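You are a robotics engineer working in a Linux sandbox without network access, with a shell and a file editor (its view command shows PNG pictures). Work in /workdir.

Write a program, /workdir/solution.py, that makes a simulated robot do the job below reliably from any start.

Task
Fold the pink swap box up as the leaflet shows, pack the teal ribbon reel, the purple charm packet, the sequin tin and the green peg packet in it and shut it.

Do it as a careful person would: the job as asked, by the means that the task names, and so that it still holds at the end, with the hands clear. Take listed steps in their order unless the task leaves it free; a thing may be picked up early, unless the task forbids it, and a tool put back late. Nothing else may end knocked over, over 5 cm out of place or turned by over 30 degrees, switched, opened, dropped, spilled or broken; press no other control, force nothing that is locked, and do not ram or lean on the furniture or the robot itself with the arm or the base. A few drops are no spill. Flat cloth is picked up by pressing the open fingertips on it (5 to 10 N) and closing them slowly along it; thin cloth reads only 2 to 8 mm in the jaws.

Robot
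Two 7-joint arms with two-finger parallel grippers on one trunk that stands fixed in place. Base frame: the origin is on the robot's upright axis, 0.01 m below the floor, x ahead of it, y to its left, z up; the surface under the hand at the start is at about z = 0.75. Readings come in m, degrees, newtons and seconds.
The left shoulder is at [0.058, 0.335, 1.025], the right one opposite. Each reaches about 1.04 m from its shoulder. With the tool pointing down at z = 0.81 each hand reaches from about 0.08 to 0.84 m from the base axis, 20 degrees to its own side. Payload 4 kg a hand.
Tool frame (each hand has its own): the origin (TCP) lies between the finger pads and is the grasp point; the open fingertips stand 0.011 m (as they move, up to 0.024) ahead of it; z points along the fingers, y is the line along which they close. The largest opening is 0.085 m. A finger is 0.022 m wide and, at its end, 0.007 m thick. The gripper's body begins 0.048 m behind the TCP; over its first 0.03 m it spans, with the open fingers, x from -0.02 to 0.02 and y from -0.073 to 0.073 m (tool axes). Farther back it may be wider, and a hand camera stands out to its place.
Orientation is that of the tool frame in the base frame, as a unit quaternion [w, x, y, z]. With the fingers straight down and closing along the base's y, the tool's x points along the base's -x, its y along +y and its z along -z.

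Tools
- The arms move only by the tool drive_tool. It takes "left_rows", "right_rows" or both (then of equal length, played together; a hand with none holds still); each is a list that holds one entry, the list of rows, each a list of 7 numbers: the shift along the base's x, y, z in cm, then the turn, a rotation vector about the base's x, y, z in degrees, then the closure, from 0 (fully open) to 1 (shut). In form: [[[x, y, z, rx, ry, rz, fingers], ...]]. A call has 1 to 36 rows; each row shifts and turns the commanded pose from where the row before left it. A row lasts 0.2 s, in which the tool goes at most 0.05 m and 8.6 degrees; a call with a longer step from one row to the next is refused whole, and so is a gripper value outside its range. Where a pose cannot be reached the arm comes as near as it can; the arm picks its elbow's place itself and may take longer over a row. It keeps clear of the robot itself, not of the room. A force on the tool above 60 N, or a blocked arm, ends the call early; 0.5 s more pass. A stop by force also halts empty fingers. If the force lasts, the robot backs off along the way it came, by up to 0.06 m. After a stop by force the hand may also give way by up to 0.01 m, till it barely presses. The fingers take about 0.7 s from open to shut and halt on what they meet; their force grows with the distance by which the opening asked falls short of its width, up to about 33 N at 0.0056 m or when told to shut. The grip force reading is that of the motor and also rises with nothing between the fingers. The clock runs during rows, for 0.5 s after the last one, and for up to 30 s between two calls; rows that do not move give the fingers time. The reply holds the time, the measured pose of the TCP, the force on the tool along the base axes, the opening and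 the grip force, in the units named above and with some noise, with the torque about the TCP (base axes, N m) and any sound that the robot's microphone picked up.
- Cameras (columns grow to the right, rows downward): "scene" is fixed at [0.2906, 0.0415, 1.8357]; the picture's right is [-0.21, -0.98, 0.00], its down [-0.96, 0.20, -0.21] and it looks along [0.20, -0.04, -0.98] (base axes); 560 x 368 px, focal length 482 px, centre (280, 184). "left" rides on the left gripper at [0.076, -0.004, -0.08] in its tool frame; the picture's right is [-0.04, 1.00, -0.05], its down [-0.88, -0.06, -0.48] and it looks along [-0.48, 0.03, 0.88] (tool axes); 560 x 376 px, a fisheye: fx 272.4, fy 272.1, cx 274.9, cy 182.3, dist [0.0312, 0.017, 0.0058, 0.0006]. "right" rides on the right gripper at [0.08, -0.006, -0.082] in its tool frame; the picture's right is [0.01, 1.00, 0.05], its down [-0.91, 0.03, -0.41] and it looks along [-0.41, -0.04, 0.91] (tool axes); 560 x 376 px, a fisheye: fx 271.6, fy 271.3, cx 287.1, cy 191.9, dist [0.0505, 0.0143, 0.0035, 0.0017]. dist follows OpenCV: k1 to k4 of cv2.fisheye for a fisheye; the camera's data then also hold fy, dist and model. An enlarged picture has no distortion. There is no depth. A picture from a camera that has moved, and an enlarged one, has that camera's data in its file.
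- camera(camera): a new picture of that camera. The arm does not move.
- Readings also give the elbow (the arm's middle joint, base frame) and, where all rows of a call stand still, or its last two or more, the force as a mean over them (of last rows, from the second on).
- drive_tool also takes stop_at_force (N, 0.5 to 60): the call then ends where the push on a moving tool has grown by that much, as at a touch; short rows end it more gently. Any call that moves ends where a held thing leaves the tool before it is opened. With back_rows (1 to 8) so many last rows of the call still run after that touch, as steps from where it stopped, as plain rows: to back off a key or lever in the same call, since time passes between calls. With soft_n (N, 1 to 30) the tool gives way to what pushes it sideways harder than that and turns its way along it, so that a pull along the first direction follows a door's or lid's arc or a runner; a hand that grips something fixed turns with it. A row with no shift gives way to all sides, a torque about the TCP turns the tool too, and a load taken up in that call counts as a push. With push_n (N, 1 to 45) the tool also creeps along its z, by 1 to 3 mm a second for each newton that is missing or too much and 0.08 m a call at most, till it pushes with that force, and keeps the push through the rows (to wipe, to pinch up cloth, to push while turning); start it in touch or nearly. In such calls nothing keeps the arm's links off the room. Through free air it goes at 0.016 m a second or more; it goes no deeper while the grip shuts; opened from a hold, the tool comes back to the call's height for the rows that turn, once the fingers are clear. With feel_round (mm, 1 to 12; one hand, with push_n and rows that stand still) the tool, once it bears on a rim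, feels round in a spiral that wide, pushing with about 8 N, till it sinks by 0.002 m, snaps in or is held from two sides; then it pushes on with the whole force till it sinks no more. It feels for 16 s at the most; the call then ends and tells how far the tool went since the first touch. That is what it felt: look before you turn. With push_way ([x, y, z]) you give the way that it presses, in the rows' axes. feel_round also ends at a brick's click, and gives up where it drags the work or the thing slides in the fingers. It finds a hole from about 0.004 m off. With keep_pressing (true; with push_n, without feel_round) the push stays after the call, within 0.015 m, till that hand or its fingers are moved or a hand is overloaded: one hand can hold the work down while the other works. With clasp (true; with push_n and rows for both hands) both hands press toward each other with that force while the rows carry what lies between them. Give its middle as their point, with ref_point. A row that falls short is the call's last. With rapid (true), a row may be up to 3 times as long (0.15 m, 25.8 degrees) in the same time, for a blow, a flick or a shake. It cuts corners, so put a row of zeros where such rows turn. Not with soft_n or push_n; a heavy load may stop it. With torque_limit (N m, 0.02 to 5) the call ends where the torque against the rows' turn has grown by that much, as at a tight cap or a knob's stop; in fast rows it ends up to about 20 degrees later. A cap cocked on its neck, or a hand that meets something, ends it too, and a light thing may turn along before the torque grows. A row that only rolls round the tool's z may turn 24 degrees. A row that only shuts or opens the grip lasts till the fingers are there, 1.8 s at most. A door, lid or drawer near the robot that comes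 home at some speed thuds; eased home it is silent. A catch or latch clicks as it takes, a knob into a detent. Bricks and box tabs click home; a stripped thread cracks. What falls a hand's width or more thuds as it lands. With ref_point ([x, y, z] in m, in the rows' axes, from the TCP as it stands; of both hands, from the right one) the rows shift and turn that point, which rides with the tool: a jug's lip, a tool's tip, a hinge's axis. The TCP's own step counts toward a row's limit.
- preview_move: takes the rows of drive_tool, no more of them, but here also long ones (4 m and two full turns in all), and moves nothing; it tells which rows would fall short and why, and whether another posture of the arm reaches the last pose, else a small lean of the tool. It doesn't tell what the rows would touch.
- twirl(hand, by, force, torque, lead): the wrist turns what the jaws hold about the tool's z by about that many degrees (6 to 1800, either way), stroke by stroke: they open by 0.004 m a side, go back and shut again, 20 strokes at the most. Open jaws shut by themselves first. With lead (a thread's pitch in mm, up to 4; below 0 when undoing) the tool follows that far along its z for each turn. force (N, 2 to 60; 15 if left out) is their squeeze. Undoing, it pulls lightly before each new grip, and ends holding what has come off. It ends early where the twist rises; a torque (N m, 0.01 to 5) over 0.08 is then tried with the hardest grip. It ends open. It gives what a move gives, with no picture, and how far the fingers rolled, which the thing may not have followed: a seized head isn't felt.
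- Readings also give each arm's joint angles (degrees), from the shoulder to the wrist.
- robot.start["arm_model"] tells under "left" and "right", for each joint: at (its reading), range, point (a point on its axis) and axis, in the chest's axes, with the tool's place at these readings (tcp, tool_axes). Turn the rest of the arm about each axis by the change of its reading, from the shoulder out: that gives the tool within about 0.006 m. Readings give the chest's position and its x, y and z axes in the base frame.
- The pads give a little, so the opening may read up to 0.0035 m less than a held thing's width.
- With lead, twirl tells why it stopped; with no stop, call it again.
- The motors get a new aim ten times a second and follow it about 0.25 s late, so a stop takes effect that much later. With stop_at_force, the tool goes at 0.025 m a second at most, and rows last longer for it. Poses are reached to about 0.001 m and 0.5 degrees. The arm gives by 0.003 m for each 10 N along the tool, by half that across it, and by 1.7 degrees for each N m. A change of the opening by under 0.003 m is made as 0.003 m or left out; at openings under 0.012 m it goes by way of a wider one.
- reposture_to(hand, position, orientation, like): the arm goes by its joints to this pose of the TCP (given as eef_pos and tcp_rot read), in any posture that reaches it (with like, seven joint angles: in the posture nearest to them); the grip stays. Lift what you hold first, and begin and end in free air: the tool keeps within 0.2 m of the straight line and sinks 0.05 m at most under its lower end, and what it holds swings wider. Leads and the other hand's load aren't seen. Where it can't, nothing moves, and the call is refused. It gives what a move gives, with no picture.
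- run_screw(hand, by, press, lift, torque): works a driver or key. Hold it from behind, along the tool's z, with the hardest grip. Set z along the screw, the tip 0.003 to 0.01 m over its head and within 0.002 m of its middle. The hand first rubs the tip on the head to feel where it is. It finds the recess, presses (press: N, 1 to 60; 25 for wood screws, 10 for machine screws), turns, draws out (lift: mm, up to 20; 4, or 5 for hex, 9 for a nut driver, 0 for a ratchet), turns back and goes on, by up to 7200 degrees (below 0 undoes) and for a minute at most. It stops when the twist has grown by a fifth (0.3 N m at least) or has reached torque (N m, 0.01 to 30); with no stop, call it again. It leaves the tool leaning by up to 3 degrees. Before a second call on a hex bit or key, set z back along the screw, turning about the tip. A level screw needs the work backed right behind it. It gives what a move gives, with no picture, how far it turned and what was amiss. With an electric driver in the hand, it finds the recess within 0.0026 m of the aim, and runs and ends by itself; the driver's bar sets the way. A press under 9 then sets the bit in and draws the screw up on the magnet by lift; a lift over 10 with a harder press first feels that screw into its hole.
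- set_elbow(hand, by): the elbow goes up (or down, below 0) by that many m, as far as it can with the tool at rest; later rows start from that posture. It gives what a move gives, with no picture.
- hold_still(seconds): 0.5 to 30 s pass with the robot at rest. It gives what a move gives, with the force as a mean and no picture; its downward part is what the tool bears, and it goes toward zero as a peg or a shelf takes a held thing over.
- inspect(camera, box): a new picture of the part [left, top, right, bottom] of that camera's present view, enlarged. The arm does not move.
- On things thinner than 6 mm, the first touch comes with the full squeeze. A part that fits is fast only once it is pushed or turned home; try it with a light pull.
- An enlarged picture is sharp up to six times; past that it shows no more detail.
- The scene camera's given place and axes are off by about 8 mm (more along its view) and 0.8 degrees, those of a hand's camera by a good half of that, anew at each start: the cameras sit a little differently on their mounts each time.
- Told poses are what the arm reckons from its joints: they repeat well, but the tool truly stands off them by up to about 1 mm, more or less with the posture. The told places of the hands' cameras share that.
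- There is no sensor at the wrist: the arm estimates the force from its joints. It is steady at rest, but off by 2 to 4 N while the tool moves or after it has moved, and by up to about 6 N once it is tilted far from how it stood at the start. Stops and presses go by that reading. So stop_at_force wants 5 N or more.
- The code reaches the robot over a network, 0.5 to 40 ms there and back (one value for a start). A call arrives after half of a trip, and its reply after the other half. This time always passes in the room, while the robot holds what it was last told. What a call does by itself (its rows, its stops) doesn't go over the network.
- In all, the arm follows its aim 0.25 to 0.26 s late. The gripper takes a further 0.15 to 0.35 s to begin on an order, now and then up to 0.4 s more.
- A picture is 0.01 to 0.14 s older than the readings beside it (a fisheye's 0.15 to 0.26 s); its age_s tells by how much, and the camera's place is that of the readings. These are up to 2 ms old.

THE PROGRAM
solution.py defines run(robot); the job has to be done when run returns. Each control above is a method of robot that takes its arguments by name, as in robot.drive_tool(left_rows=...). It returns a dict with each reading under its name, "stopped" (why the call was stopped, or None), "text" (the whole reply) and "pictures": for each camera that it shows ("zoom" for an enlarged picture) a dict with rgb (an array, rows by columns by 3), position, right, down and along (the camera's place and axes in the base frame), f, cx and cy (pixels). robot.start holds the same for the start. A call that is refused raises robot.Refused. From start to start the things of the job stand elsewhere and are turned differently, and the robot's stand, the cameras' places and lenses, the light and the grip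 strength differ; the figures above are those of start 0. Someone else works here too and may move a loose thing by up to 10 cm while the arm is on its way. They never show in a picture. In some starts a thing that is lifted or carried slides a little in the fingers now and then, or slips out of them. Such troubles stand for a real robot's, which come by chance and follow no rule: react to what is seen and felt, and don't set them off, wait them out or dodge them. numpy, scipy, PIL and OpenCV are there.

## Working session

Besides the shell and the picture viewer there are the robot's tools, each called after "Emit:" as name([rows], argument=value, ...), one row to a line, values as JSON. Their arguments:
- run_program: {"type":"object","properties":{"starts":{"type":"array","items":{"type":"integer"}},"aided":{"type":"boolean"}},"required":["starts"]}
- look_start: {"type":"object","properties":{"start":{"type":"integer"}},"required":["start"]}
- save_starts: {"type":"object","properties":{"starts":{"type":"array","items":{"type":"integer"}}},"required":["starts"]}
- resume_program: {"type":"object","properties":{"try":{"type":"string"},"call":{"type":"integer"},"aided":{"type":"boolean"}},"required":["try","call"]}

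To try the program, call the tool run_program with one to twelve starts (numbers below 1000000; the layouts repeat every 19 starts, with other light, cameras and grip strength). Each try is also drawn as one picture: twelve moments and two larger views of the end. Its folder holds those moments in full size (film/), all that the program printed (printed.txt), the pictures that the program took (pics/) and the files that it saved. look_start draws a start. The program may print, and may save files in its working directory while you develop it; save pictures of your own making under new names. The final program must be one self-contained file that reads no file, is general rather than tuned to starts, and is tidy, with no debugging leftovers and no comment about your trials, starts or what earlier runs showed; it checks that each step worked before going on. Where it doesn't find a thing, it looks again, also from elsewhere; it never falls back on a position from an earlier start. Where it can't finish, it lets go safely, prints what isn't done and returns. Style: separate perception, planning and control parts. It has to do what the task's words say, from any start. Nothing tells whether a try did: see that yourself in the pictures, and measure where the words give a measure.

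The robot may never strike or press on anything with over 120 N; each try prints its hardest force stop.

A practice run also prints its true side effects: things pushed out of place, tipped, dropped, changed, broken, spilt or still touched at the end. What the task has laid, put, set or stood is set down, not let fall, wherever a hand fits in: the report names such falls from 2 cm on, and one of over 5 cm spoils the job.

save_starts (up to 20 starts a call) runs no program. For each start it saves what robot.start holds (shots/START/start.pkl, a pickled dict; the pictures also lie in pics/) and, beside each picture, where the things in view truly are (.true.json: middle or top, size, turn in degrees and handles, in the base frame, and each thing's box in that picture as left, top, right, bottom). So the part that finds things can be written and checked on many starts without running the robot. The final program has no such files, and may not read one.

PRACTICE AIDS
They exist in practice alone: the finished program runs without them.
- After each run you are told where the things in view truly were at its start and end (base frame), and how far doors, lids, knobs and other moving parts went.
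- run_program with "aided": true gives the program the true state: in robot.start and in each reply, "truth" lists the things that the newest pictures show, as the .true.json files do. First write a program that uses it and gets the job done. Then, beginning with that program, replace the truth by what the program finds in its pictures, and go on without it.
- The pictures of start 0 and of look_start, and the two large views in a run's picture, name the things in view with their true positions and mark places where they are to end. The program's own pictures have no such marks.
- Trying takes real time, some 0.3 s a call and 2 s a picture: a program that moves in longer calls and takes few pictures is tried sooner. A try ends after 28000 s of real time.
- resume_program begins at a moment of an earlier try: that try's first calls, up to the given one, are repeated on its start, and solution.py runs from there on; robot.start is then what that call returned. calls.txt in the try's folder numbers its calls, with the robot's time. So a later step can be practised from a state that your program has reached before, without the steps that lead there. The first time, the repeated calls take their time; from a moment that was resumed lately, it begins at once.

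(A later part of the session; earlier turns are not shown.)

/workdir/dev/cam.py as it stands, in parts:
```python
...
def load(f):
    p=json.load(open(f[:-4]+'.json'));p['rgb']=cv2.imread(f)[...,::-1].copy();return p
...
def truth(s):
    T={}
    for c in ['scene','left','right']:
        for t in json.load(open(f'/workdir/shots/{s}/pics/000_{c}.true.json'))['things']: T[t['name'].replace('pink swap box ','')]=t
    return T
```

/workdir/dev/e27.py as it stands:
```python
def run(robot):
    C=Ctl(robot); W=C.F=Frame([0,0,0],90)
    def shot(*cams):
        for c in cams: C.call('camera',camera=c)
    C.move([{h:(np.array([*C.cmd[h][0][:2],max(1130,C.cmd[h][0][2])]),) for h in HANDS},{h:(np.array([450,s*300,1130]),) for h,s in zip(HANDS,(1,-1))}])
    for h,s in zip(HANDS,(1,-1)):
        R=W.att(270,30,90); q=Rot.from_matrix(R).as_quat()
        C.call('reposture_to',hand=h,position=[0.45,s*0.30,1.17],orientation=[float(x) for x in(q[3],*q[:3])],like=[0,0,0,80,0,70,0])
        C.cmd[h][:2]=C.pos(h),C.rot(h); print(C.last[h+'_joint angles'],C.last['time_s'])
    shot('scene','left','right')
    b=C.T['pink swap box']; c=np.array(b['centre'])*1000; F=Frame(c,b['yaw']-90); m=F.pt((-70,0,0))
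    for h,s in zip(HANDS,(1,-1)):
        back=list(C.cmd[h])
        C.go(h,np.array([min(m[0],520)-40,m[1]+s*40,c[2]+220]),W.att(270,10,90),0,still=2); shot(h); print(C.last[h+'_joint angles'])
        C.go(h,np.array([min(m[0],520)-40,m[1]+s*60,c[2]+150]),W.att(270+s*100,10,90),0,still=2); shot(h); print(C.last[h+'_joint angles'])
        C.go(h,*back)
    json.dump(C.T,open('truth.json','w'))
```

View /workdir/v/a.png

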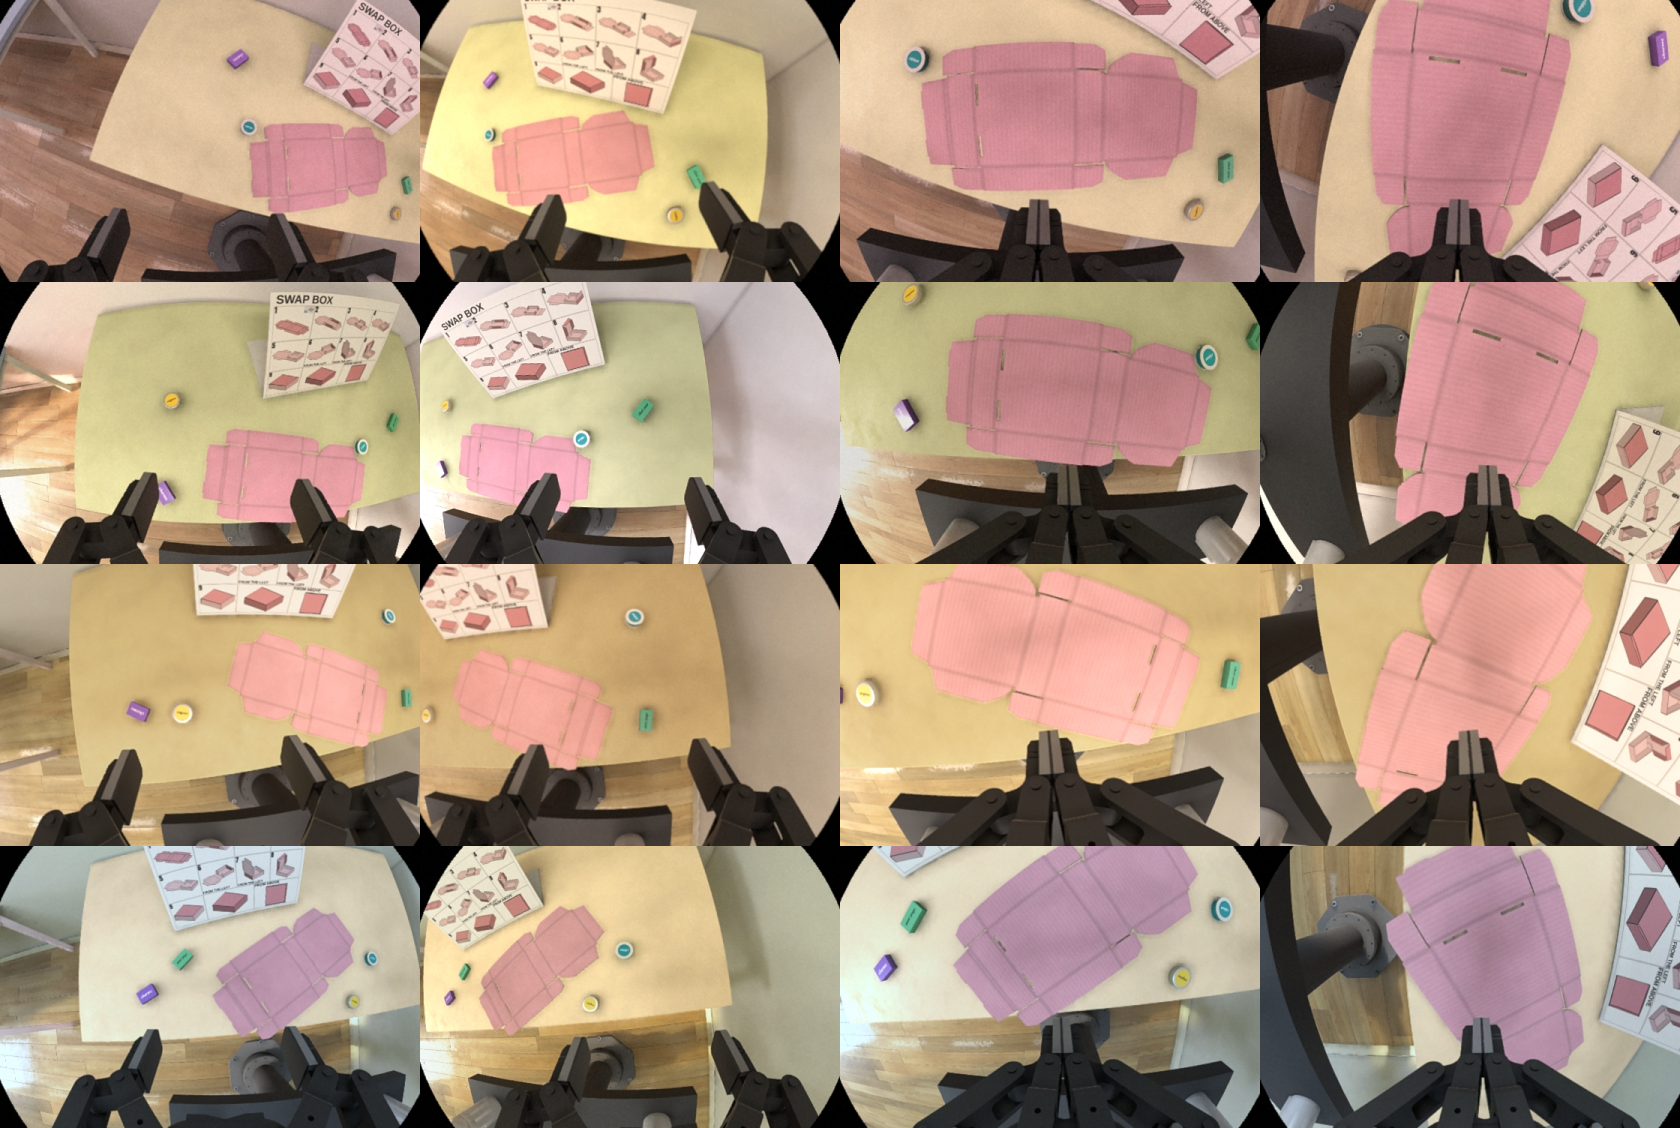

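```bash
mkdir -p /workdir/src && cd /workdir && cat > src/10_model.py <<'E'
"""Fold a flat mailer box, pack four small things in it and shut it.

Lengths are in mm and angles in degrees.  The box's frame has its origin under the middle of
the floor, u towards the front wall, v towards the robot and z up.  A hand's position is that
of its shut fingertips.
"""
from collections import namedtuple

import cv2
import numpy as np
from scipy import ndimage
from scipy.spatial.transform import Rotation

# ======================================================================================
# Geometry and the model of the box
# ======================================================================================

HANDS = ('left', 'right')
UP = np.array([0.0, 0.0, 1.0])
NEAR, FAR = 1, -1                    # sign of v
EDGE_NAME = {NEAR: 'near', FAR: 'far'}

CARD, MID = 3.1, 1.6                 # heights of the flat card's upper face and of its creases
HALF_LENGTH, HALF_WIDTH = 86.7, 81.5  # of the floor, between its creases
WALL, LID, FLAP, WING = 48.0, 163.0, 39.0, 38.0
EAR_U, WING_V = 83.2, 76.9           # creases of the ears and of the wings
INNER_END = 186.5                    # the flat blank's end on the side of the front wall
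FLAP_U = -297.5                      # the flap's crease on the flat blank


def cos_sin(angle):
    return np.cos(np.radians(angle)), np.sin(np.radians(angle))


def turn(vector):
    """The matrix of a rotation vector."""
    return cv2.Rodrigues(np.radians(np.asarray(vector, float)))[0]


def wrap(angle):
    return (angle + 180.0) % 360.0 - 180.0


class Frame:
    """The box's frame.  It is mirrored where the lid lies to the robot's left."""

    def __init__(self, origin, yaw):
        self.origin, self.yaw = np.array(origin, float), wrap(yaw)
        c, s = cos_sin(yaw)
        self.side = 1 if s >= 0 else -1
        self.axes = np.array([[c, s, 0], [-s * self.side, c * self.side, 0], [0, 0, 1]]).T

    def point(self, local):
        return self.origin + np.asarray(local, float) @ self.axes.T

    def local(self, point):
        return (np.asarray(point, float) - self.origin) @ self.axes

    def moved(self, dx=0.0, dy=0.0, dyaw=0.0, dz=0.0):
        return Frame(self.origin + [dx, dy, dz], self.yaw + dyaw)

    def attitude(self, lean=0.0, towards=0.0, camera=270.0):
        """A hand that points down with its camera at one bearing, then leans to another.

        Bearings are counted from u to v.
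        """
        c, s = cos_sin(towards)
        tilt = self.axes @ turn(lean * np.array([-s, c, 0]))
        x, z = tilt @ [*cos_sin(camera), 0], -tilt @ UP
        return np.column_stack([x, np.cross(z, x), z])


Panel = namedtuple('Panel', 'parent crease outward outline')


def make_panels():
    """The flat blank: each panel's parent, a point of its crease, its direction and outline."""
    def both_halves(*half):
        return [*half, *[(u, -v) for u, v in half[::-1]]]

    def strip(parent, u0, u1, v0, v1):
        return parent, (u0, 0), (np.sign(u1 - u0), 0), both_halves((u0, v0), (u1, v1))

    panels = {
        'floor': strip(None, -HALF_LENGTH, HALF_LENGTH, HALF_WIDTH, HALF_WIDTH),
        'front': strip('floor', HALF_LENGTH, 134.6, HALF_WIDTH, HALF_WIDTH),
        'top': strip('front', 134.6, 141.3, 78.5, 78.5),
        'inner': ('top', (141.3, 0), (1, 0), both_halves(
            (141.3, 78.5), (INNER_END, 75.5), (INNER_END, 61), (190, 58), (190, 30),
            (INNER_END, 27))),
        'back': strip('floor', -HALF_LENGTH, -134.5, HALF_WIDTH, HALF_WIDTH),
        'lid': strip('back', -134.5, FLAP_U, WING_V, WING_V),
        'flap': strip('lid', FLAP_U, FLAP_U - FLAP, 71, 60),
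    }
    for sign, edge in EDGE_NAME.items():
        side = edge + ' side'
        for name, (parent, crease, outward, outline) in {
            side: ('floor', (0, HALF_WIDTH), (0, 1), [
                (-EAR_U, HALF_WIDTH), (EAR_U, HALF_WIDTH), (EAR_U, 130), (-EAR_U, 130)]),
            edge + ' front ear': (side, (EAR_U, 0), (1, 0), [
                (EAR_U, 84), (142, 84), (142, 117.5), (126, 128.5), (EAR_U, 128.5)]),
            edge + ' back ear': (side, (-EAR_U, 0), (-1, 0), [
                (-EAR_U, 84), (-137.5, 84), (-137.5, 117.5), (-120, 128.5), (-EAR_U, 128.5)]),
            edge + ' wing': ('lid', (0, WING_V), (0, 1), [
                (-141, WING_V), (-143.5, 87), (-153, 98), (-167, 108), (-184, 115), (-276, 115),
                (-291, WING_V)]),
        }.items():
            panels[name] = (parent, *[np.multiply(x, (1, sign)) for x in (crease, outward, outline)])
    return {name: Panel(parent, *[np.array(x, float) for x in rest])
            for name, (parent, *rest) in panels.items()}


PANELS = make_panels()
NAMES = list(PANELS)


def sample_borders(spacing=5.0):
    """Points on all panels' borders: panel, place, outward normal and the panel beyond, or -1."""
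    outlines = [panel.outline.astype(np.float32) for panel in PANELS.values()]
    rows = []
    for index, outline in enumerate(outlines):
        winding = np.sign(cv2.contourArea(outline, oriented=True))
        for a, b in zip(outline, np.roll(outline, -1, 0)):
            length = np.linalg.norm(b - a)
            normal = winding * np.array([b[1] - a[1], a[0] - b[0]]) / length
            count = int(length / spacing)
            for k in range(count):
                place = a + (b - a) * (k + 0.5) / count
                probe = tuple(map(float, place + 0.5 * normal))
                beyond = [i for i, other in enumerate(outlines)
                          if cv2.pointPolygonTest(other, probe, False) > 0]
                rows.append((index, (*place, MID), (*normal, 0), beyond[0] if beyond else -1))
    return [np.array(column) for column in zip(*rows)]


BORDER_PANEL, BORDER_PLACE, BORDER_NORMAL, BORDER_BEYOND = sample_borders()
HULLS = [cv2.convexHull(panel.outline.astype(np.float32))[:, 0] for panel in PANELS.values()]


class Box:
    """A state of the box: its frame and the angle by which each panel is folded."""

    def __init__(self, frame, angles=None):
        self.frame, self.angles = frame, {**dict.fromkeys(NAMES, 0.0), **(angles or {})}
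        poses = {None: (frame.axes, frame.origin)}
        for name, panel in PANELS.items():
            axes, origin = poses[panel.parent]
            fold = turn(self.angles[name] * np.array([panel.outward[1], -panel.outward[0], 0]))
            pivot = np.array([*panel.crease, MID])
            poses[name] = axes @ fold, origin + axes @ (pivot - fold @ pivot)
        self.axes, self.origins = (np.array([poses[name][k] for name in NAMES]) for k in (0, 1))

    def folded(self, angles):
        return Box(self.frame, {**self.angles, **angles})

    def point(self, name, flat):
        """Where points of the flat blank that belong to that panel are now."""
        index, flat = NAMES.index(name), np.asarray(flat, float)
        return self.origins[index] + flat @ self.axes[index, :, :2].T + MID * self.axes[index, :, 2]

    def outlines(self):
        return [self.point(name, panel.outline) for name, panel in PANELS.items()]

    def hides(self, points, eye, owners):
        """Which points are hidden from the eye by a panel other than their own."""
        hidden = np.zeros(len(points), bool)
        for index, hull in enumerate(HULLS):
            start = (points - self.origins[index]) @ self.axes[index] - MID * UP
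            end = (eye - self.origins[index]) @ self.axes[index] - MID * UP
            crossing = (start[:, 2] * np.sign(end[2]) < -0.5) & (owners != index)
            start = start[crossing]
            hit = (start + (end - start) * (start[:, 2:] / (start[:, 2:] - end[2])))[:, None, :2]
            sides, offsets = np.roll(hull, -1, 0) - hull, hit - hull
            hidden[crossing] |= np.all(
                sides[:, 0] * offsets[..., 1] > sides[:, 1] * offsets[..., 0], axis=1)
        return hidden

E
cat > src/20_box_vision.py <<'E'

# ======================================================================================
# Perception
# ======================================================================================

class View:
    """A picture with its camera.  `mount` corrects the camera's turn and place, in its axes."""

    def __init__(self, camera, picture, mount=None):
        self.camera, self.rgb = camera, np.asarray(picture['rgb'], np.float32)
        self.told_place = 1000.0 * np.array(picture['position'])
        self.told_axes = np.array([picture[k] for k in ('right', 'down', 'along')], float).T
        self.focal = np.array([picture['f'], picture.get('fy', picture['f'])])
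        self.centre = np.array([picture['cx'], picture['cy']]) - 0.5
        self.fisheye = picture['dist'] if picture.get('model') == 'fisheye' else None
        self.remount(np.zeros(6) if mount is None else mount)
        self.pinkness = np.log(cv2.GaussianBlur(self.rgb, (0, 0), 0.7) + 12) @ np.float32([1, -2, 1])

    def remount(self, mount):
        self.axes = self.told_axes @ turn(mount[:3])
        self.place = self.told_place + self.told_axes @ mount[3:]

    def project(self, points):
        seen = (points - self.place) @ self.axes
        if self.fisheye is None:
            return self.centre + self.focal * seen[..., :2] / np.maximum(seen[..., 2:], 1.0)
        radius = np.hypot(seen[..., :1], seen[..., 1:2]) + 1e-9
        angle = np.arctan2(radius, seen[..., 2:])
        angle = angle * np.polyval([*self.fisheye[::-1], 1.0], angle ** 2)
        return self.centre + self.focal * seen[..., :2] * angle / radius

    def covers(self, pixels, margin=2):
        size = np.array(self.rgb.shape[1::-1])
        return np.all((pixels >= margin) & (pixels <= size - 1 - margin), axis=-1)


def sample(image, pixels):
    """The image at a two-dimensional array of pixel positions."""
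    return cv2.remap(image, pixels.astype(np.float32), None, cv2.INTER_LINEAR,
                     borderMode=cv2.BORDER_REPLICATE)


class Grid:
    """A level grid of points: rows run along the base's x and columns along its y."""

    def __init__(self, middle, half_x, half_y, step):
        self.step = step
        x, y = (step * np.arange(-(half // step), half // step + 1) for half in (half_x, half_y))
        self.points = np.stack(np.meshgrid(x, y, [0.0], indexing='ij'), -1)[:, :, 0] + middle
        self.shape = self.points.shape[:2]

    def cells(self, points):
        """(column, row) of each point."""
        return ((np.asarray(points)[..., :2] - self.points[0, 0, :2]) / self.step)[..., ::-1]

    def point(self, cell):
        return self.points[0, 0] + self.step * np.array([cell[1], cell[0], 0])

    def fill(self, polygons):
        mask = np.zeros(self.shape, np.uint8)
        for polygon in polygons:
            cv2.fillPoly(mask, [np.round(16 * self.cells(polygon)).astype(np.int32)], 1, shift=4)
        return mask


def match_silhouette(views, box, reach, turns):
    """The box shifted and turned to where its silhouette is pinkest against its surroundings."""
    middle = box.frame.point((0, 0, CARD))
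    patch, area = Grid(middle, 380, 380, 5), Grid(middle, 380 + reach, 380 + reach, 5)
    maps = []
    for view in views:
        pixels = view.project(area.points)
        pink, covered = np.clip(sample(view.pinkness, pixels), -0.6, 0.8), view.covers(pixels)
        maps.append(np.float32((pink - np.median(pink[covered]) - 0.15) * covered))
    best_score, best = -np.inf, box
    for angle in turns:
        outlines, score = Box(box.frame.moved(dyaw=angle), box.angles).outlines(), 0.0
        for view, pink in zip(views, maps):
            eye = view.place
            inside = patch.fill([eye + (p - eye) * (eye[2] - middle[2])
                                 / np.maximum(eye[2] - p[:, 2:], 20) for p in outlines])
            ring = cv2.dilate(inside, np.ones((9, 9), np.uint8)) - inside
            band = inside - 0.75 * cv2.erode(inside, np.ones((9, 9), np.uint8))
            weights = np.float32(band / band.sum() - ring / ring.sum())
            score = score + cv2.matchTemplate(pink, weights, cv2.TM_CCORR)
        if score.max() > best_score:
            shift = np.array(np.unravel_index(score.argmax(), score.shape)) - len(score) // 2
            best_score = score.max()
            best = Box(box.frame.moved(*(area.step * shift), angle), box.angles)
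    return best


class Edges:
    """Compares states of the box with one view: pink has to end where a visible face ends."""

    def __init__(self, view, box):
        self.view = view
        chosen = self.visible(box)
        pixels, normals = self.trace(box, chosen)
        self.pink = np.zeros_like(view.pinkness)
        if len(chosen) >= 20:
            profiles = self.profiles(view.pinkness, pixels, normals, np.array([-7, 7]))
            high, low = np.percentile(profiles[:, 0], 60), np.percentile(profiles[:, 1], 25)
            span = max(high - low, 0.2)
            self.pink = np.float32(np.clip(1 + (view.pinkness - high) / span, 0, 1))

    def facing(self, box):
        """Per panel: 1 if the camera sees its inner face, -1 if its outer one."""
        return np.sign(np.einsum('ij,ij->i', self.view.place - box.origins, box.axes[:, :, 2]) - MID)

    def places(self, box, chosen):
        panel = BORDER_PANEL[chosen]
        lift = (CARD - MID) * self.facing(box)[panel] * (BORDER_BEYOND[chosen] < 0)
        flat = BORDER_PLACE[chosen] + lift[:, None] * UP
        return box.origins[panel] + np.einsum('nij,nj->ni', box.axes[panel], flat)

    def visible(self, box, panels=None):
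        """The border points in sight that lie on a cut edge or on the ridge of a fold."""
        facing = self.facing(box)
        wanted = (BORDER_BEYOND < 0) | (facing[BORDER_PANEL] < facing[BORDER_BEYOND])
        if panels is not None:
            wanted &= np.isin(BORDER_PANEL, [NAMES.index(name) for name in panels])
        chosen = np.flatnonzero(wanted)
        places = self.places(box, chosen)
        return chosen[self.view.covers(self.view.project(places), 4)
                      & ~box.hides(places, self.view.place, BORDER_PANEL[chosen])]

    def trace(self, box, chosen):
        """Pixels of border points and the directions in the picture that lead off their faces."""
        view, panel, places = self.view, BORDER_PANEL[chosen], self.places(box, chosen)
        faces = box.axes[panel, :, 2] * self.facing(box)[panel, None]
        along = np.cross(faces, np.einsum('nij,nj->ni', box.axes[panel], BORDER_NORMAL[chosen]))
        pixels = view.project(places)
        normals = (view.project(places + along) - pixels)[:, ::-1] * [-1, 1]
        normals /= np.linalg.norm(normals, axis=1, keepdims=True) + 1e-9
        ridge = (CARD - MID) * view.focal[0] / np.linalg.norm(places - view.place, axis=1)
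        return pixels + normals * (ridge * (BORDER_BEYOND[chosen] >= 0))[:, None], normals

    @staticmethod
    def profiles(image, pixels, normals, offsets):
        if not len(pixels):
            return np.zeros((0, len(offsets)))
        return sample(image, pixels[:, None] + normals[:, None] * offsets[None, :, None])

    def support(self, box, panels=None):
        """Per visible border point, how sharply the pink ends there (up to 1)."""
        profiles = self.profiles(self.pink, *self.trace(box, self.visible(box, panels)),
                                 np.array([-1.5, 1.5]))
        return profiles[:, 0] - profiles[:, 1]

    def find(self, box, reach):
        """Border points near which the pink ends, the pixels where it does, and their normals."""
        chosen = self.visible(box)
        pixels, normals = self.trace(box, chosen)
        offsets = np.arange(-reach - 1.5, reach + 1.6, 0.5)
        profiles = self.profiles(self.pink, pixels, normals, offsets)
        drops, offsets = profiles[:, :-4] - profiles[:, 4:], offsets[2:-2]
        peaks = 1 + np.argmax((drops * (1 - 0.4 * (offsets / reach) ** 2))[:, 1:-1], axis=1)
        before, top, after = (drops[np.arange(len(peaks)), peaks + k] for k in (-1, 0, 1))
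        shifts = offsets[peaks] + np.clip(
            0.25 * (after - before) / np.maximum(2 * top - before - after, 1e-3), -0.5, 0.5)
        found = top > 0.25
        return chosen[found], (pixels + normals * shifts[:, None])[found], normals[found]

    def misses(self, box, found):
        chosen, targets, normals = found
        return np.einsum('ij,ij->i', self.trace(box, chosen)[0] - targets, normals)


def fit_edges(edges, build, spreads, reaches):
    """Robust Gauss-Newton fit.  `build` makes a Box of the unknowns, whose priors are `spreads`."""
    spreads = np.array(spreads, float)
    unknowns = np.zeros(len(spreads))
    for reach in reaches:
        box = build(unknowns)
        found = [e.find(box, reach) for e in edges]

        def misses(values):
            state = build(values)
            return np.concatenate([e.misses(state, f) for e, f in zip(edges, found)])

        miss = misses(unknowns)
        slopes = np.column_stack([(misses(unknowns + 0.01 * unit) - miss) / 0.01
                                  for unit in np.eye(len(spreads))])
        slopes[np.abs(slopes) > 20] = 0          # a panel seen edge-on has changed its face
        step = np.zeros(len(spreads))
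        for scale in (1.0, 0.5, 0.25, 0.25):
            weights = 1 / (1 + ((miss + slopes @ step) / (scale * reach + 0.3)) ** 2) ** 2
            step = -np.linalg.solve((slopes.T * weights) @ slopes + np.diag(spreads ** -2),
                                    slopes.T @ (weights * miss) + unknowns / spreads ** 2)
        unknowns = unknowns + step
    return build(unknowns), unknowns


def agreement(edges, box, panels=None):
    """The share of the visible border that the pictures bear out."""
    support = np.concatenate([e.support(box, panels) for e in edges])
    return np.sum(support > 0.3) / max(len(support), 8)


def find_blank(views, table_z):
    """The flat blank, anywhere on the table."""
    box = match_silhouette(views, Box(Frame((520, 0, table_z), 0)), 450, range(0, 360, 8))
    return match_silhouette(views, box, 30, range(-6, 7, 2))


def calibrate(views, box, height_spread):
    """Fits the flat blank and the cameras' mounts together: (box, mounts, agreement)."""
    cameras = sorted({view.camera for view in views})
    edges = [Edges(view, box) for view in views]

    def mounts(values):
        return dict(zip(cameras, values[4:].reshape(-1, 6)))

    def build(values):
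        for view in views:
            view.remount(mounts(values)[view.camera])
        return Box(box.frame.moved(*values[:4]))

    spreads = [30, 30, 10, height_spread] + [0.2, 0.2, 0.2, 2, 2, 2] * len(cameras)
    fitted, values = fit_edges(edges, build, spreads, (14, 10, 6, 4, 2, 2))
    return fitted, mounts(values), agreement(edges, fitted)


def track_box(views, box, ranges):
    """The box's present state and its agreement with the views.

    `ranges` holds the least and greatest angle of each panel to be measured, parents first.
    """
    def refine(edges, state, names, reaches):
        def build(values):
            changed = {name: state.angles[name] + v for name, v in zip(names, values[3:])}
            return Box(state.frame.moved(*values[:3]), {**state.angles, **changed})
        return fit_edges(edges, build, [3, 3, 1] + [3] * len(names), reaches)[0]

    rough = match_silhouette(views[:1], box, 130, range(-24, 25, 6))
    candidates = []
    for state, credit in ((box, 1.1), (rough, 1.0)):
        edges = [Edges(view, state) for view in views]
        for reaches in ((12, 6, 3), (3, 2)):
            state = refine(edges, state, [], reaches)
            for name, (low, high) in ranges.items():
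                trials = [state.folded({name: a}) for a in np.arange(low, high + 1, 2.0)]
                state = max(trials, key=lambda t: sum(e.support(t, [name]).sum() for e in edges))
        state = refine(edges, state, list(ranges), (3, 2))
        score = credit * sum(e.support(state).sum() for e in edges)
        candidates.append((score, state, edges))
    return max(candidates, key=lambda c: c[0])[1:]

E
cat > dev/off.py <<'E'
# offline helpers: loads src parts 10..49 into this namespace
import glob,json,time,sys
for _f in sorted(glob.glob('/workdir/src/[1-4]*.py')): exec(compile(open(_f).read(),_f,'exec'))
def pic(f,mount=None):
    p=json.load(open(f[:-4]+'.json')); p['rgb']=cv2.imread(f)[...,::-1]; return View(f[:-4].split('_')[-1],p,mount)
def draw(view,box,k=2):
    im=cv2.resize(view.rgb.astype(np.uint8)[...,::-1],None,fx=k,fy=k); e=Edges(view,box); c=e.visible(box); p,n=e.trace(box,c); s=e.support(box)
    for q,t in zip(p,s): cv2.circle(im,tuple(int(x) for x in np.round((q+.5)*k-.5)),1,(0,200,0) if t>.3 else (255,0,0),-1)
    return im
def survey(s):
    d=f'/workdir/runs/046_start{s}'; return [pic(f) for f in sorted(glob.glob(d+'/pics/*.png'))[3:]],json.load(open(d+'/truth.json'))
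S46=[20,21,22,23,25,27,29,30,32,34,35,37]
np.set_printoptions(precision=1,suppress=True,linewidth=200)
E
cat > dev/t1.py <<'E'
from off import *
import pickle
out={}
for s in S46:
    V,T=survey(s); b=T['pink swap box']; c=np.array(b['centre'])*1000-[0,0,1.5]; t=time.time()
    b0=find_blank(V[1:3],740); t1=time.time()
    b1,m,a1=calibrate(V[1:3],b0,10)
    b2,m,a=calibrate(V[1:],Box(Frame([*b1.frame.origin[:2],c[2]],b1.frame.yaw)),0.01)
    print(s,b0.frame.origin-c,b1.frame.origin-c,'%.2f'%a1,b2.frame.origin-c,'%.1f %.2f'%(wrap(b2.frame.yaw-b['yaw']+90),a),m['left'],m['right'],'%.1f %.1f'%(t1-t,time.time()-t1))
    out[s]=(b2.frame.origin,b2.frame.yaw,m)
pickle.dump(out,open('/workdir/dev/cal46.pkl','wb'))
E
cd dev && python3 t1.py
```

```text
20 [-2.   3.  -4.5] [-1.5  4.4  2.3] 0.75 [0.1 0.1 0. ] 0.2 0.74 [ 0.2  0.2 -0.1  2.1 -2.   7.1] [-0.1  0.1 -0.1  1.9  0.9  0.4] 0.2 0.3
21 [0.  2.  3.5] [ 0.9  4.7 -5.3] 0.67 [-0.6 -0.9 -0. ] -0.4 0.67 [ 0.   0.2 -0.1  0.5  3.3  0.8] [ 0.1 -0.  -0.3  4.7 -1.7 -3.3] 0.2 0.3
22 [-1.   3.   9.5] [3.9 1.6 1.8] 0.77 [-1.4  0.3 -0. ] 0.0 0.73 [-0.4 -0.3  0.2 -0.7 -0.5 -3. ] [-0.4  0.2  0.1 -0.3  1.2  2. ] 0.2 0.3
23 [-3.  -4.   1.5] [-1.8 -1.6  6.6] 0.66 [-0.2  0.3  0. ] -0.2 0.68 [ 0.1 -0.5 -0.4 -1.2  2.4  4.5] [ 0.3 -0.2  0.3  0.  -0.4  8. ] 0.2 0.3
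25 [-5.   4.  -4.5] [-3.5  3.4 -1.3] 0.65 [-0.9  0.4  0. ] -0.4 0.70 [ 0.2  0.2  0.2 -2.1 -5.2  1.3] [-0.1  0.2 -0.2  3.5  0.2  2.8] 0.2 0.3
27 [-1.   1.  -2.5] [ 0.5  1.1 -8. ] 0.76 [-0.9 -0.  -0. ] -0.1 0.73 [ 0.2 -0.2  0.  -2.6 -0.3 -6.1] [ 0.2  0.1 -0.1  2.7  3.8 -9.1] 0.2 0.3
29 [ 1.   1.  -2.5] [-0.8  1.1  4.1] 0.75 [-0.2  0.3  0. ] -0.1 0.73 [-0.3 -0.1 -0.3  1.1  2.3  2. ] [ 0.5 -0.1  0.3  1.5  0.1  5.5] 0.2 0.3
30 [ 0.   0.  -6.5] [-2.   0.1 -2.9] 0.79 [-1.  -0.2 -0. ] -0.4 0.74 [ 0.  -0.2 -0.  -0.   2.  -6. ] [-0.1  0.   0.2  2.7 -5.3  1.9] 0.2 0.3
32 [ 3.   4.  -5.5] [2.7 2.5 3.6] 0.78 [ 0.6 -0.1  0. ] -0.2 0.76 [-0.2  0.5 -0.4  0.7  1.9  8.4] [ 0.3 -0.1 -0.1  3.5  0.6  4.9] 0.2 0.3
34 [ 6.  -2.   8.5] [3.9 1.  5.7] 0.77 [0.9 0.8 0. ] -0.0 0.72 [-0.5 -0.1  0.3  1.   3.7  2.1] [ 0.1 -0.4  0.1 -0.4 -1.3 10.5] 0.2 0.3
35 [-7.   3.   1.5] [-5.8  3.3 -4. ] 0.70 [-0.4 -0.5 -0. ] -0.3 0.69 [-0.   0.2 -0.2  2.1 -2.  -1.5] [ 0.8 -0.2  0.4  2.8  0.1 -3. ] 0.2 0.3
37 [-6.  -3.  -5.5] [-3.4 -1.3 -6.7] 0.77 [-0.5 -0.5 -0. ] 0.1 0.72 [ 0.9 -0.4  0.3 -2.  -0.  -4.8] [-0.4 -0.3  0.7  1.5  4.5 -3.5] 0.2 0.3
```

```bash
cd /workdir && sed -i 's/\[0.2, 0.2, 0.2, 2, 2, 2\] \* len/[0.25, 0.25, 0.25, 2, 2, 5] * len/' src/20_box_vision.py
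cat > dev/t2.py <<'E'
from off import *
import pickle
cal=pickle.load(open('cal46.pkl','rb')); k=2.5
U,Vv=np.meshgrid(np.arange(-350,205,1/k),np.arange(0,140,1/k)); acc=[]
for s in S46:
    V,T=survey(s); o,y,m=cal[s]; F=Frame(o,y)
    for v in V[3],V[5]:
        v.remount(m[v.camera]); e=Edges(v,Box(F))
        for sg in(1,-1): acc.append(sample(e.pink,v.project(F.point(np.stack([U,sg*Vv,0*U+CARD],-1)))))
a=np.median(acc,0); im=cv2.cvtColor((a*255).astype(np.uint8),cv2.COLOR_GRAY2BGR); raw=im.copy()
for p in PANELS.values(): cv2.polylines(im,[np.round((p.outline+[350,0])*k*16).astype(np.int32)],True,(0,0,255),1,cv2.LINE_AA,4)
cv2.imwrite('/workdir/v/a.png',np.vstack([raw,im]))
c=max(cv2.findContours((a>.5).astype(np.uint8),cv2.RETR_EXTERNAL,cv2.CHAIN_APPROX_NONE)[0],key=len)
print([tuple(map(float,np.round(x,1))) for x in cv2.approxPolyDP(c,2,True)[:,0]/k-[350,0]])
E
cd dev && python3 t2.py
```

```text
[(-337.2, 0.0), (-337.2, 56.8), (-336.0, 59.6), (-330.4, 62.4), (-300.0, 71.6), (-296.4, 76.4), (-290.8, 78.8), (-276.4, 114.4), (-272.4, 116.8), (-184.4, 116.4), (-169.2, 108.8), (-155.2, 99.6), (-146.4, 90.8), (-142.8, 85.2), (-141.6, 80.0), (-139.2, 78.0), (-137.2, 78.0), (-133.6, 83.2), (-138.8, 87.2), (-138.4, 116.0), (-134.4, 120.0), (-118.0, 127.6), (-86.0, 127.6), (-81.6, 129.2), (76.8, 129.6), (85.2, 127.6), (120.4, 127.6), (126.8, 126.0), (139.6, 119.6), (142.8, 115.6), (142.8, 88.0), (140.8, 85.6), (135.6, 84.0), (135.2, 80.8), (138.8, 78.4), (184.8, 75.6), (187.2, 72.8), (187.2, 65.2), (190.4, 57.6), (190.0, 30.8), (187.2, 24.0), (187.2, 0.0)]
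```

View /workdir/v/a.png

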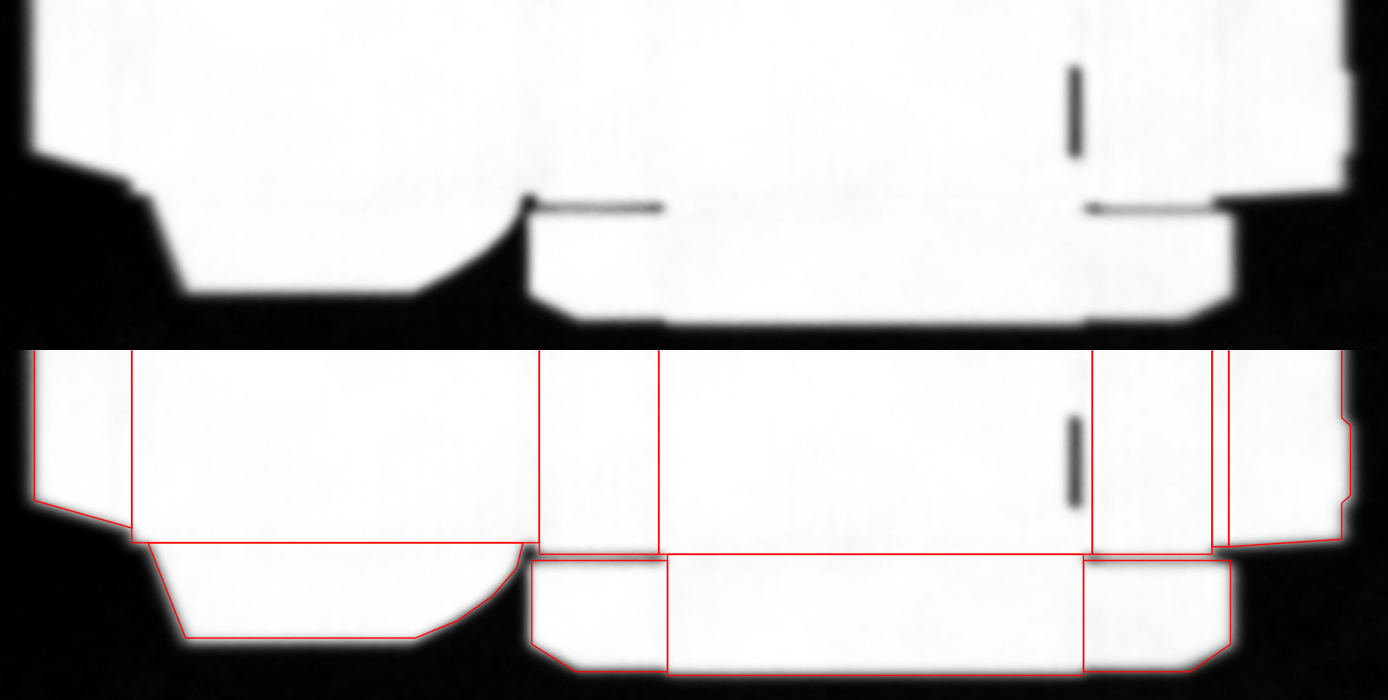

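```bash
cd /workdir && python3 - <<'E'
f='src/10_model.py'; s=open(f).read()
s=s.replace("48.0, 163.0, 39.0, 38.0","48.0, 163.0, 39.5, 39.5").replace("INNER_END = 186.5 ","INNER_END = 187.0 ")
s=s.replace("(INNER_END, 61), (190, 58), (190, 30),\n            (INNER_END, 27)","(INNER_END, 63), (190.2, 58), (190.2, 30),\n            (INNER_END, 25)")
s=s.replace("(142, 84), (142, 117.5), (126, 128.5), (EAR_U, 128.5)","(142.6, 84), (142.6, 118), (124, 128), (EAR_U, 128)")
s=s.replace("(-137.5, 84), (-137.5, 117.5), (-120, 128.5), (-EAR_U, 128.5)","(-138.4, 84), (-138.4, 118), (-119, 128), (-EAR_U, 128)")
s=s.replace("(-143.5, 87), (-153, 98), (-167, 108), (-184, 115), (-276, 115)","(-144, 88), (-154, 99), (-169, 109), (-184, 116.4), (-275, 116.4)").replace("(-291, WING_V)","(-291.5, WING_V)")
open(f,'w').write(s)
E
cd dev; python3 t1.py | cut -c1-110 | head -3
cat > t3.py <<'E'
from off import *
import pickle
cal=pickle.load(open('cal46.pkl','rb')); tiles=[]; st={}
for s in S46:
    V,T=survey(s); o,y,m=cal[s]; F=Frame(o,y); G=Grid((600,0,o[2]+10),480,850,4); ims=[]
    for v in V[1:3]:
        v.remount(m[v.camera]); P=F.point(np.stack(np.meshgrid(np.arange(-280,130,10.),np.arange(-70,71,10.),[3]),-1)[:,:,0])
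        pk=np.median(sample(v.rgb,v.project(P)).reshape(-1,3),0); g=np.array([205,135,160])/pk
        px=v.project(G.points); ims.append(sample(v.rgb,px)*g*v.covers(px)[...,None])
        for n in('teal ribbon reel','sequin tin','purple charm packet','green peg packet'):
            c=np.array(T[n]['centre'])*1000
            if (c[1]>0)==(v.camera=='left'):
                q=np.log(sample(v.rgb,v.project(Grid(c+[0,0,9],13,13,2).points)).reshape(-1,3)*g+8); st.setdefault(n,[]).append(np.median(np.c_[q[:,0]-q[:,1],q[:,2]-q[:,1],q[:,1]],0))
        q=np.log(sample(v.rgb,v.project(F.point([[(u,-145,0) for u in range(-300,150,10)]])))[0]*g+8); st.setdefault('table',[]).append(np.median(np.c_[q[:,0]-q[:,1],q[:,2]-q[:,1],q[:,1]],0))
    im=np.where(G.points[...,1:2]>0,*ims); tiles.append(np.clip(im,0,255).astype(np.uint8)[::-1,::-1,::-1])
cv2.imwrite('/workdir/v/a.png',np.vstack([np.hstack(tiles[i:i+3]) for i in range(0,12,3)]))
for n,a in st.items(): print(n); print((100*np.array(a).T).astype(int))
E
python3 t3.py
```

```text
20 [-2.   3.  -4.5] [-0.9  3.5  1. ] 0.76 [-0.1  0.2 -0. ] 0.3 0.74 [ 0.2  0.2 -0.1  1.5 -1.9  7.4] [-0.   0.1
21 [0.  2.  3.5] [ 0.9  5.  -5.4] 0.68 [-0.5 -0.5 -0. ] -0.4 0.69 [ 0.1  0.2 -0.1  0.7  3.4  0.6] [ 0.3 -0.1 -
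22 [-1.   3.   9.5] [3.8 1.7 1.4] 0.77 [-1.4  0.2 -0. ] 0.1 0.73 [-0.5 -0.3  0.1 -0.4 -1.  -3.6] [-0.4  0.3  0
teal ribbon reel
[[-49 -37 -63 -62 -68 -46 -34 -68 -65 -63 -41   4]
 [ 12  15   7  15  17  13  24  19   5  12   9   2]
 [484 490 501 494 494 486 485 485 495 493 504 395]]
purple charm packet
[[ 38  45  34  28  40  36  42  34  35  20  37  23]
 [ 55  63  59  45  62  50  61  55  58  31  56  35]
 [466 462 465 486 462 483 453 470 465 525 461 414]]
table
[[ 15   7  18   9  13  13   8   8  17  18  19  19  21  21  22  22  13  13  15  15  15  12  16  17]
 [ -8 -11  -5 -11  -9  -8 -17 -13  -7  -9 -15 -14 -12 -10  -8  -7  -5  -6 -12 -13 -14 -19 -15 -13]
 [526 529 524 527 515 514 516 517 529 528 532 532 501 502 529 529 535 536 512 515 525 529 530 530]]
sequin tin
[[  24   21   26   25   26   20   19   19   16   21   25   23]
 [ -68  -89  -64  -92  -67  -20  -43  -49  -74  -86  -72 -102]
 [ 502  515  527  515  515  534  517  522  532  522  523  518]]
green peg packet
[[-45  18 -37 -49 -30 -40 -29 -40 -41 -47 -39   9]
 [ -8  25 -12 -19  -4 -10   0 -17 -15 -13 -22   1]
 [501 524 507 489 520 518 491 513 517 504 504 415]]
```

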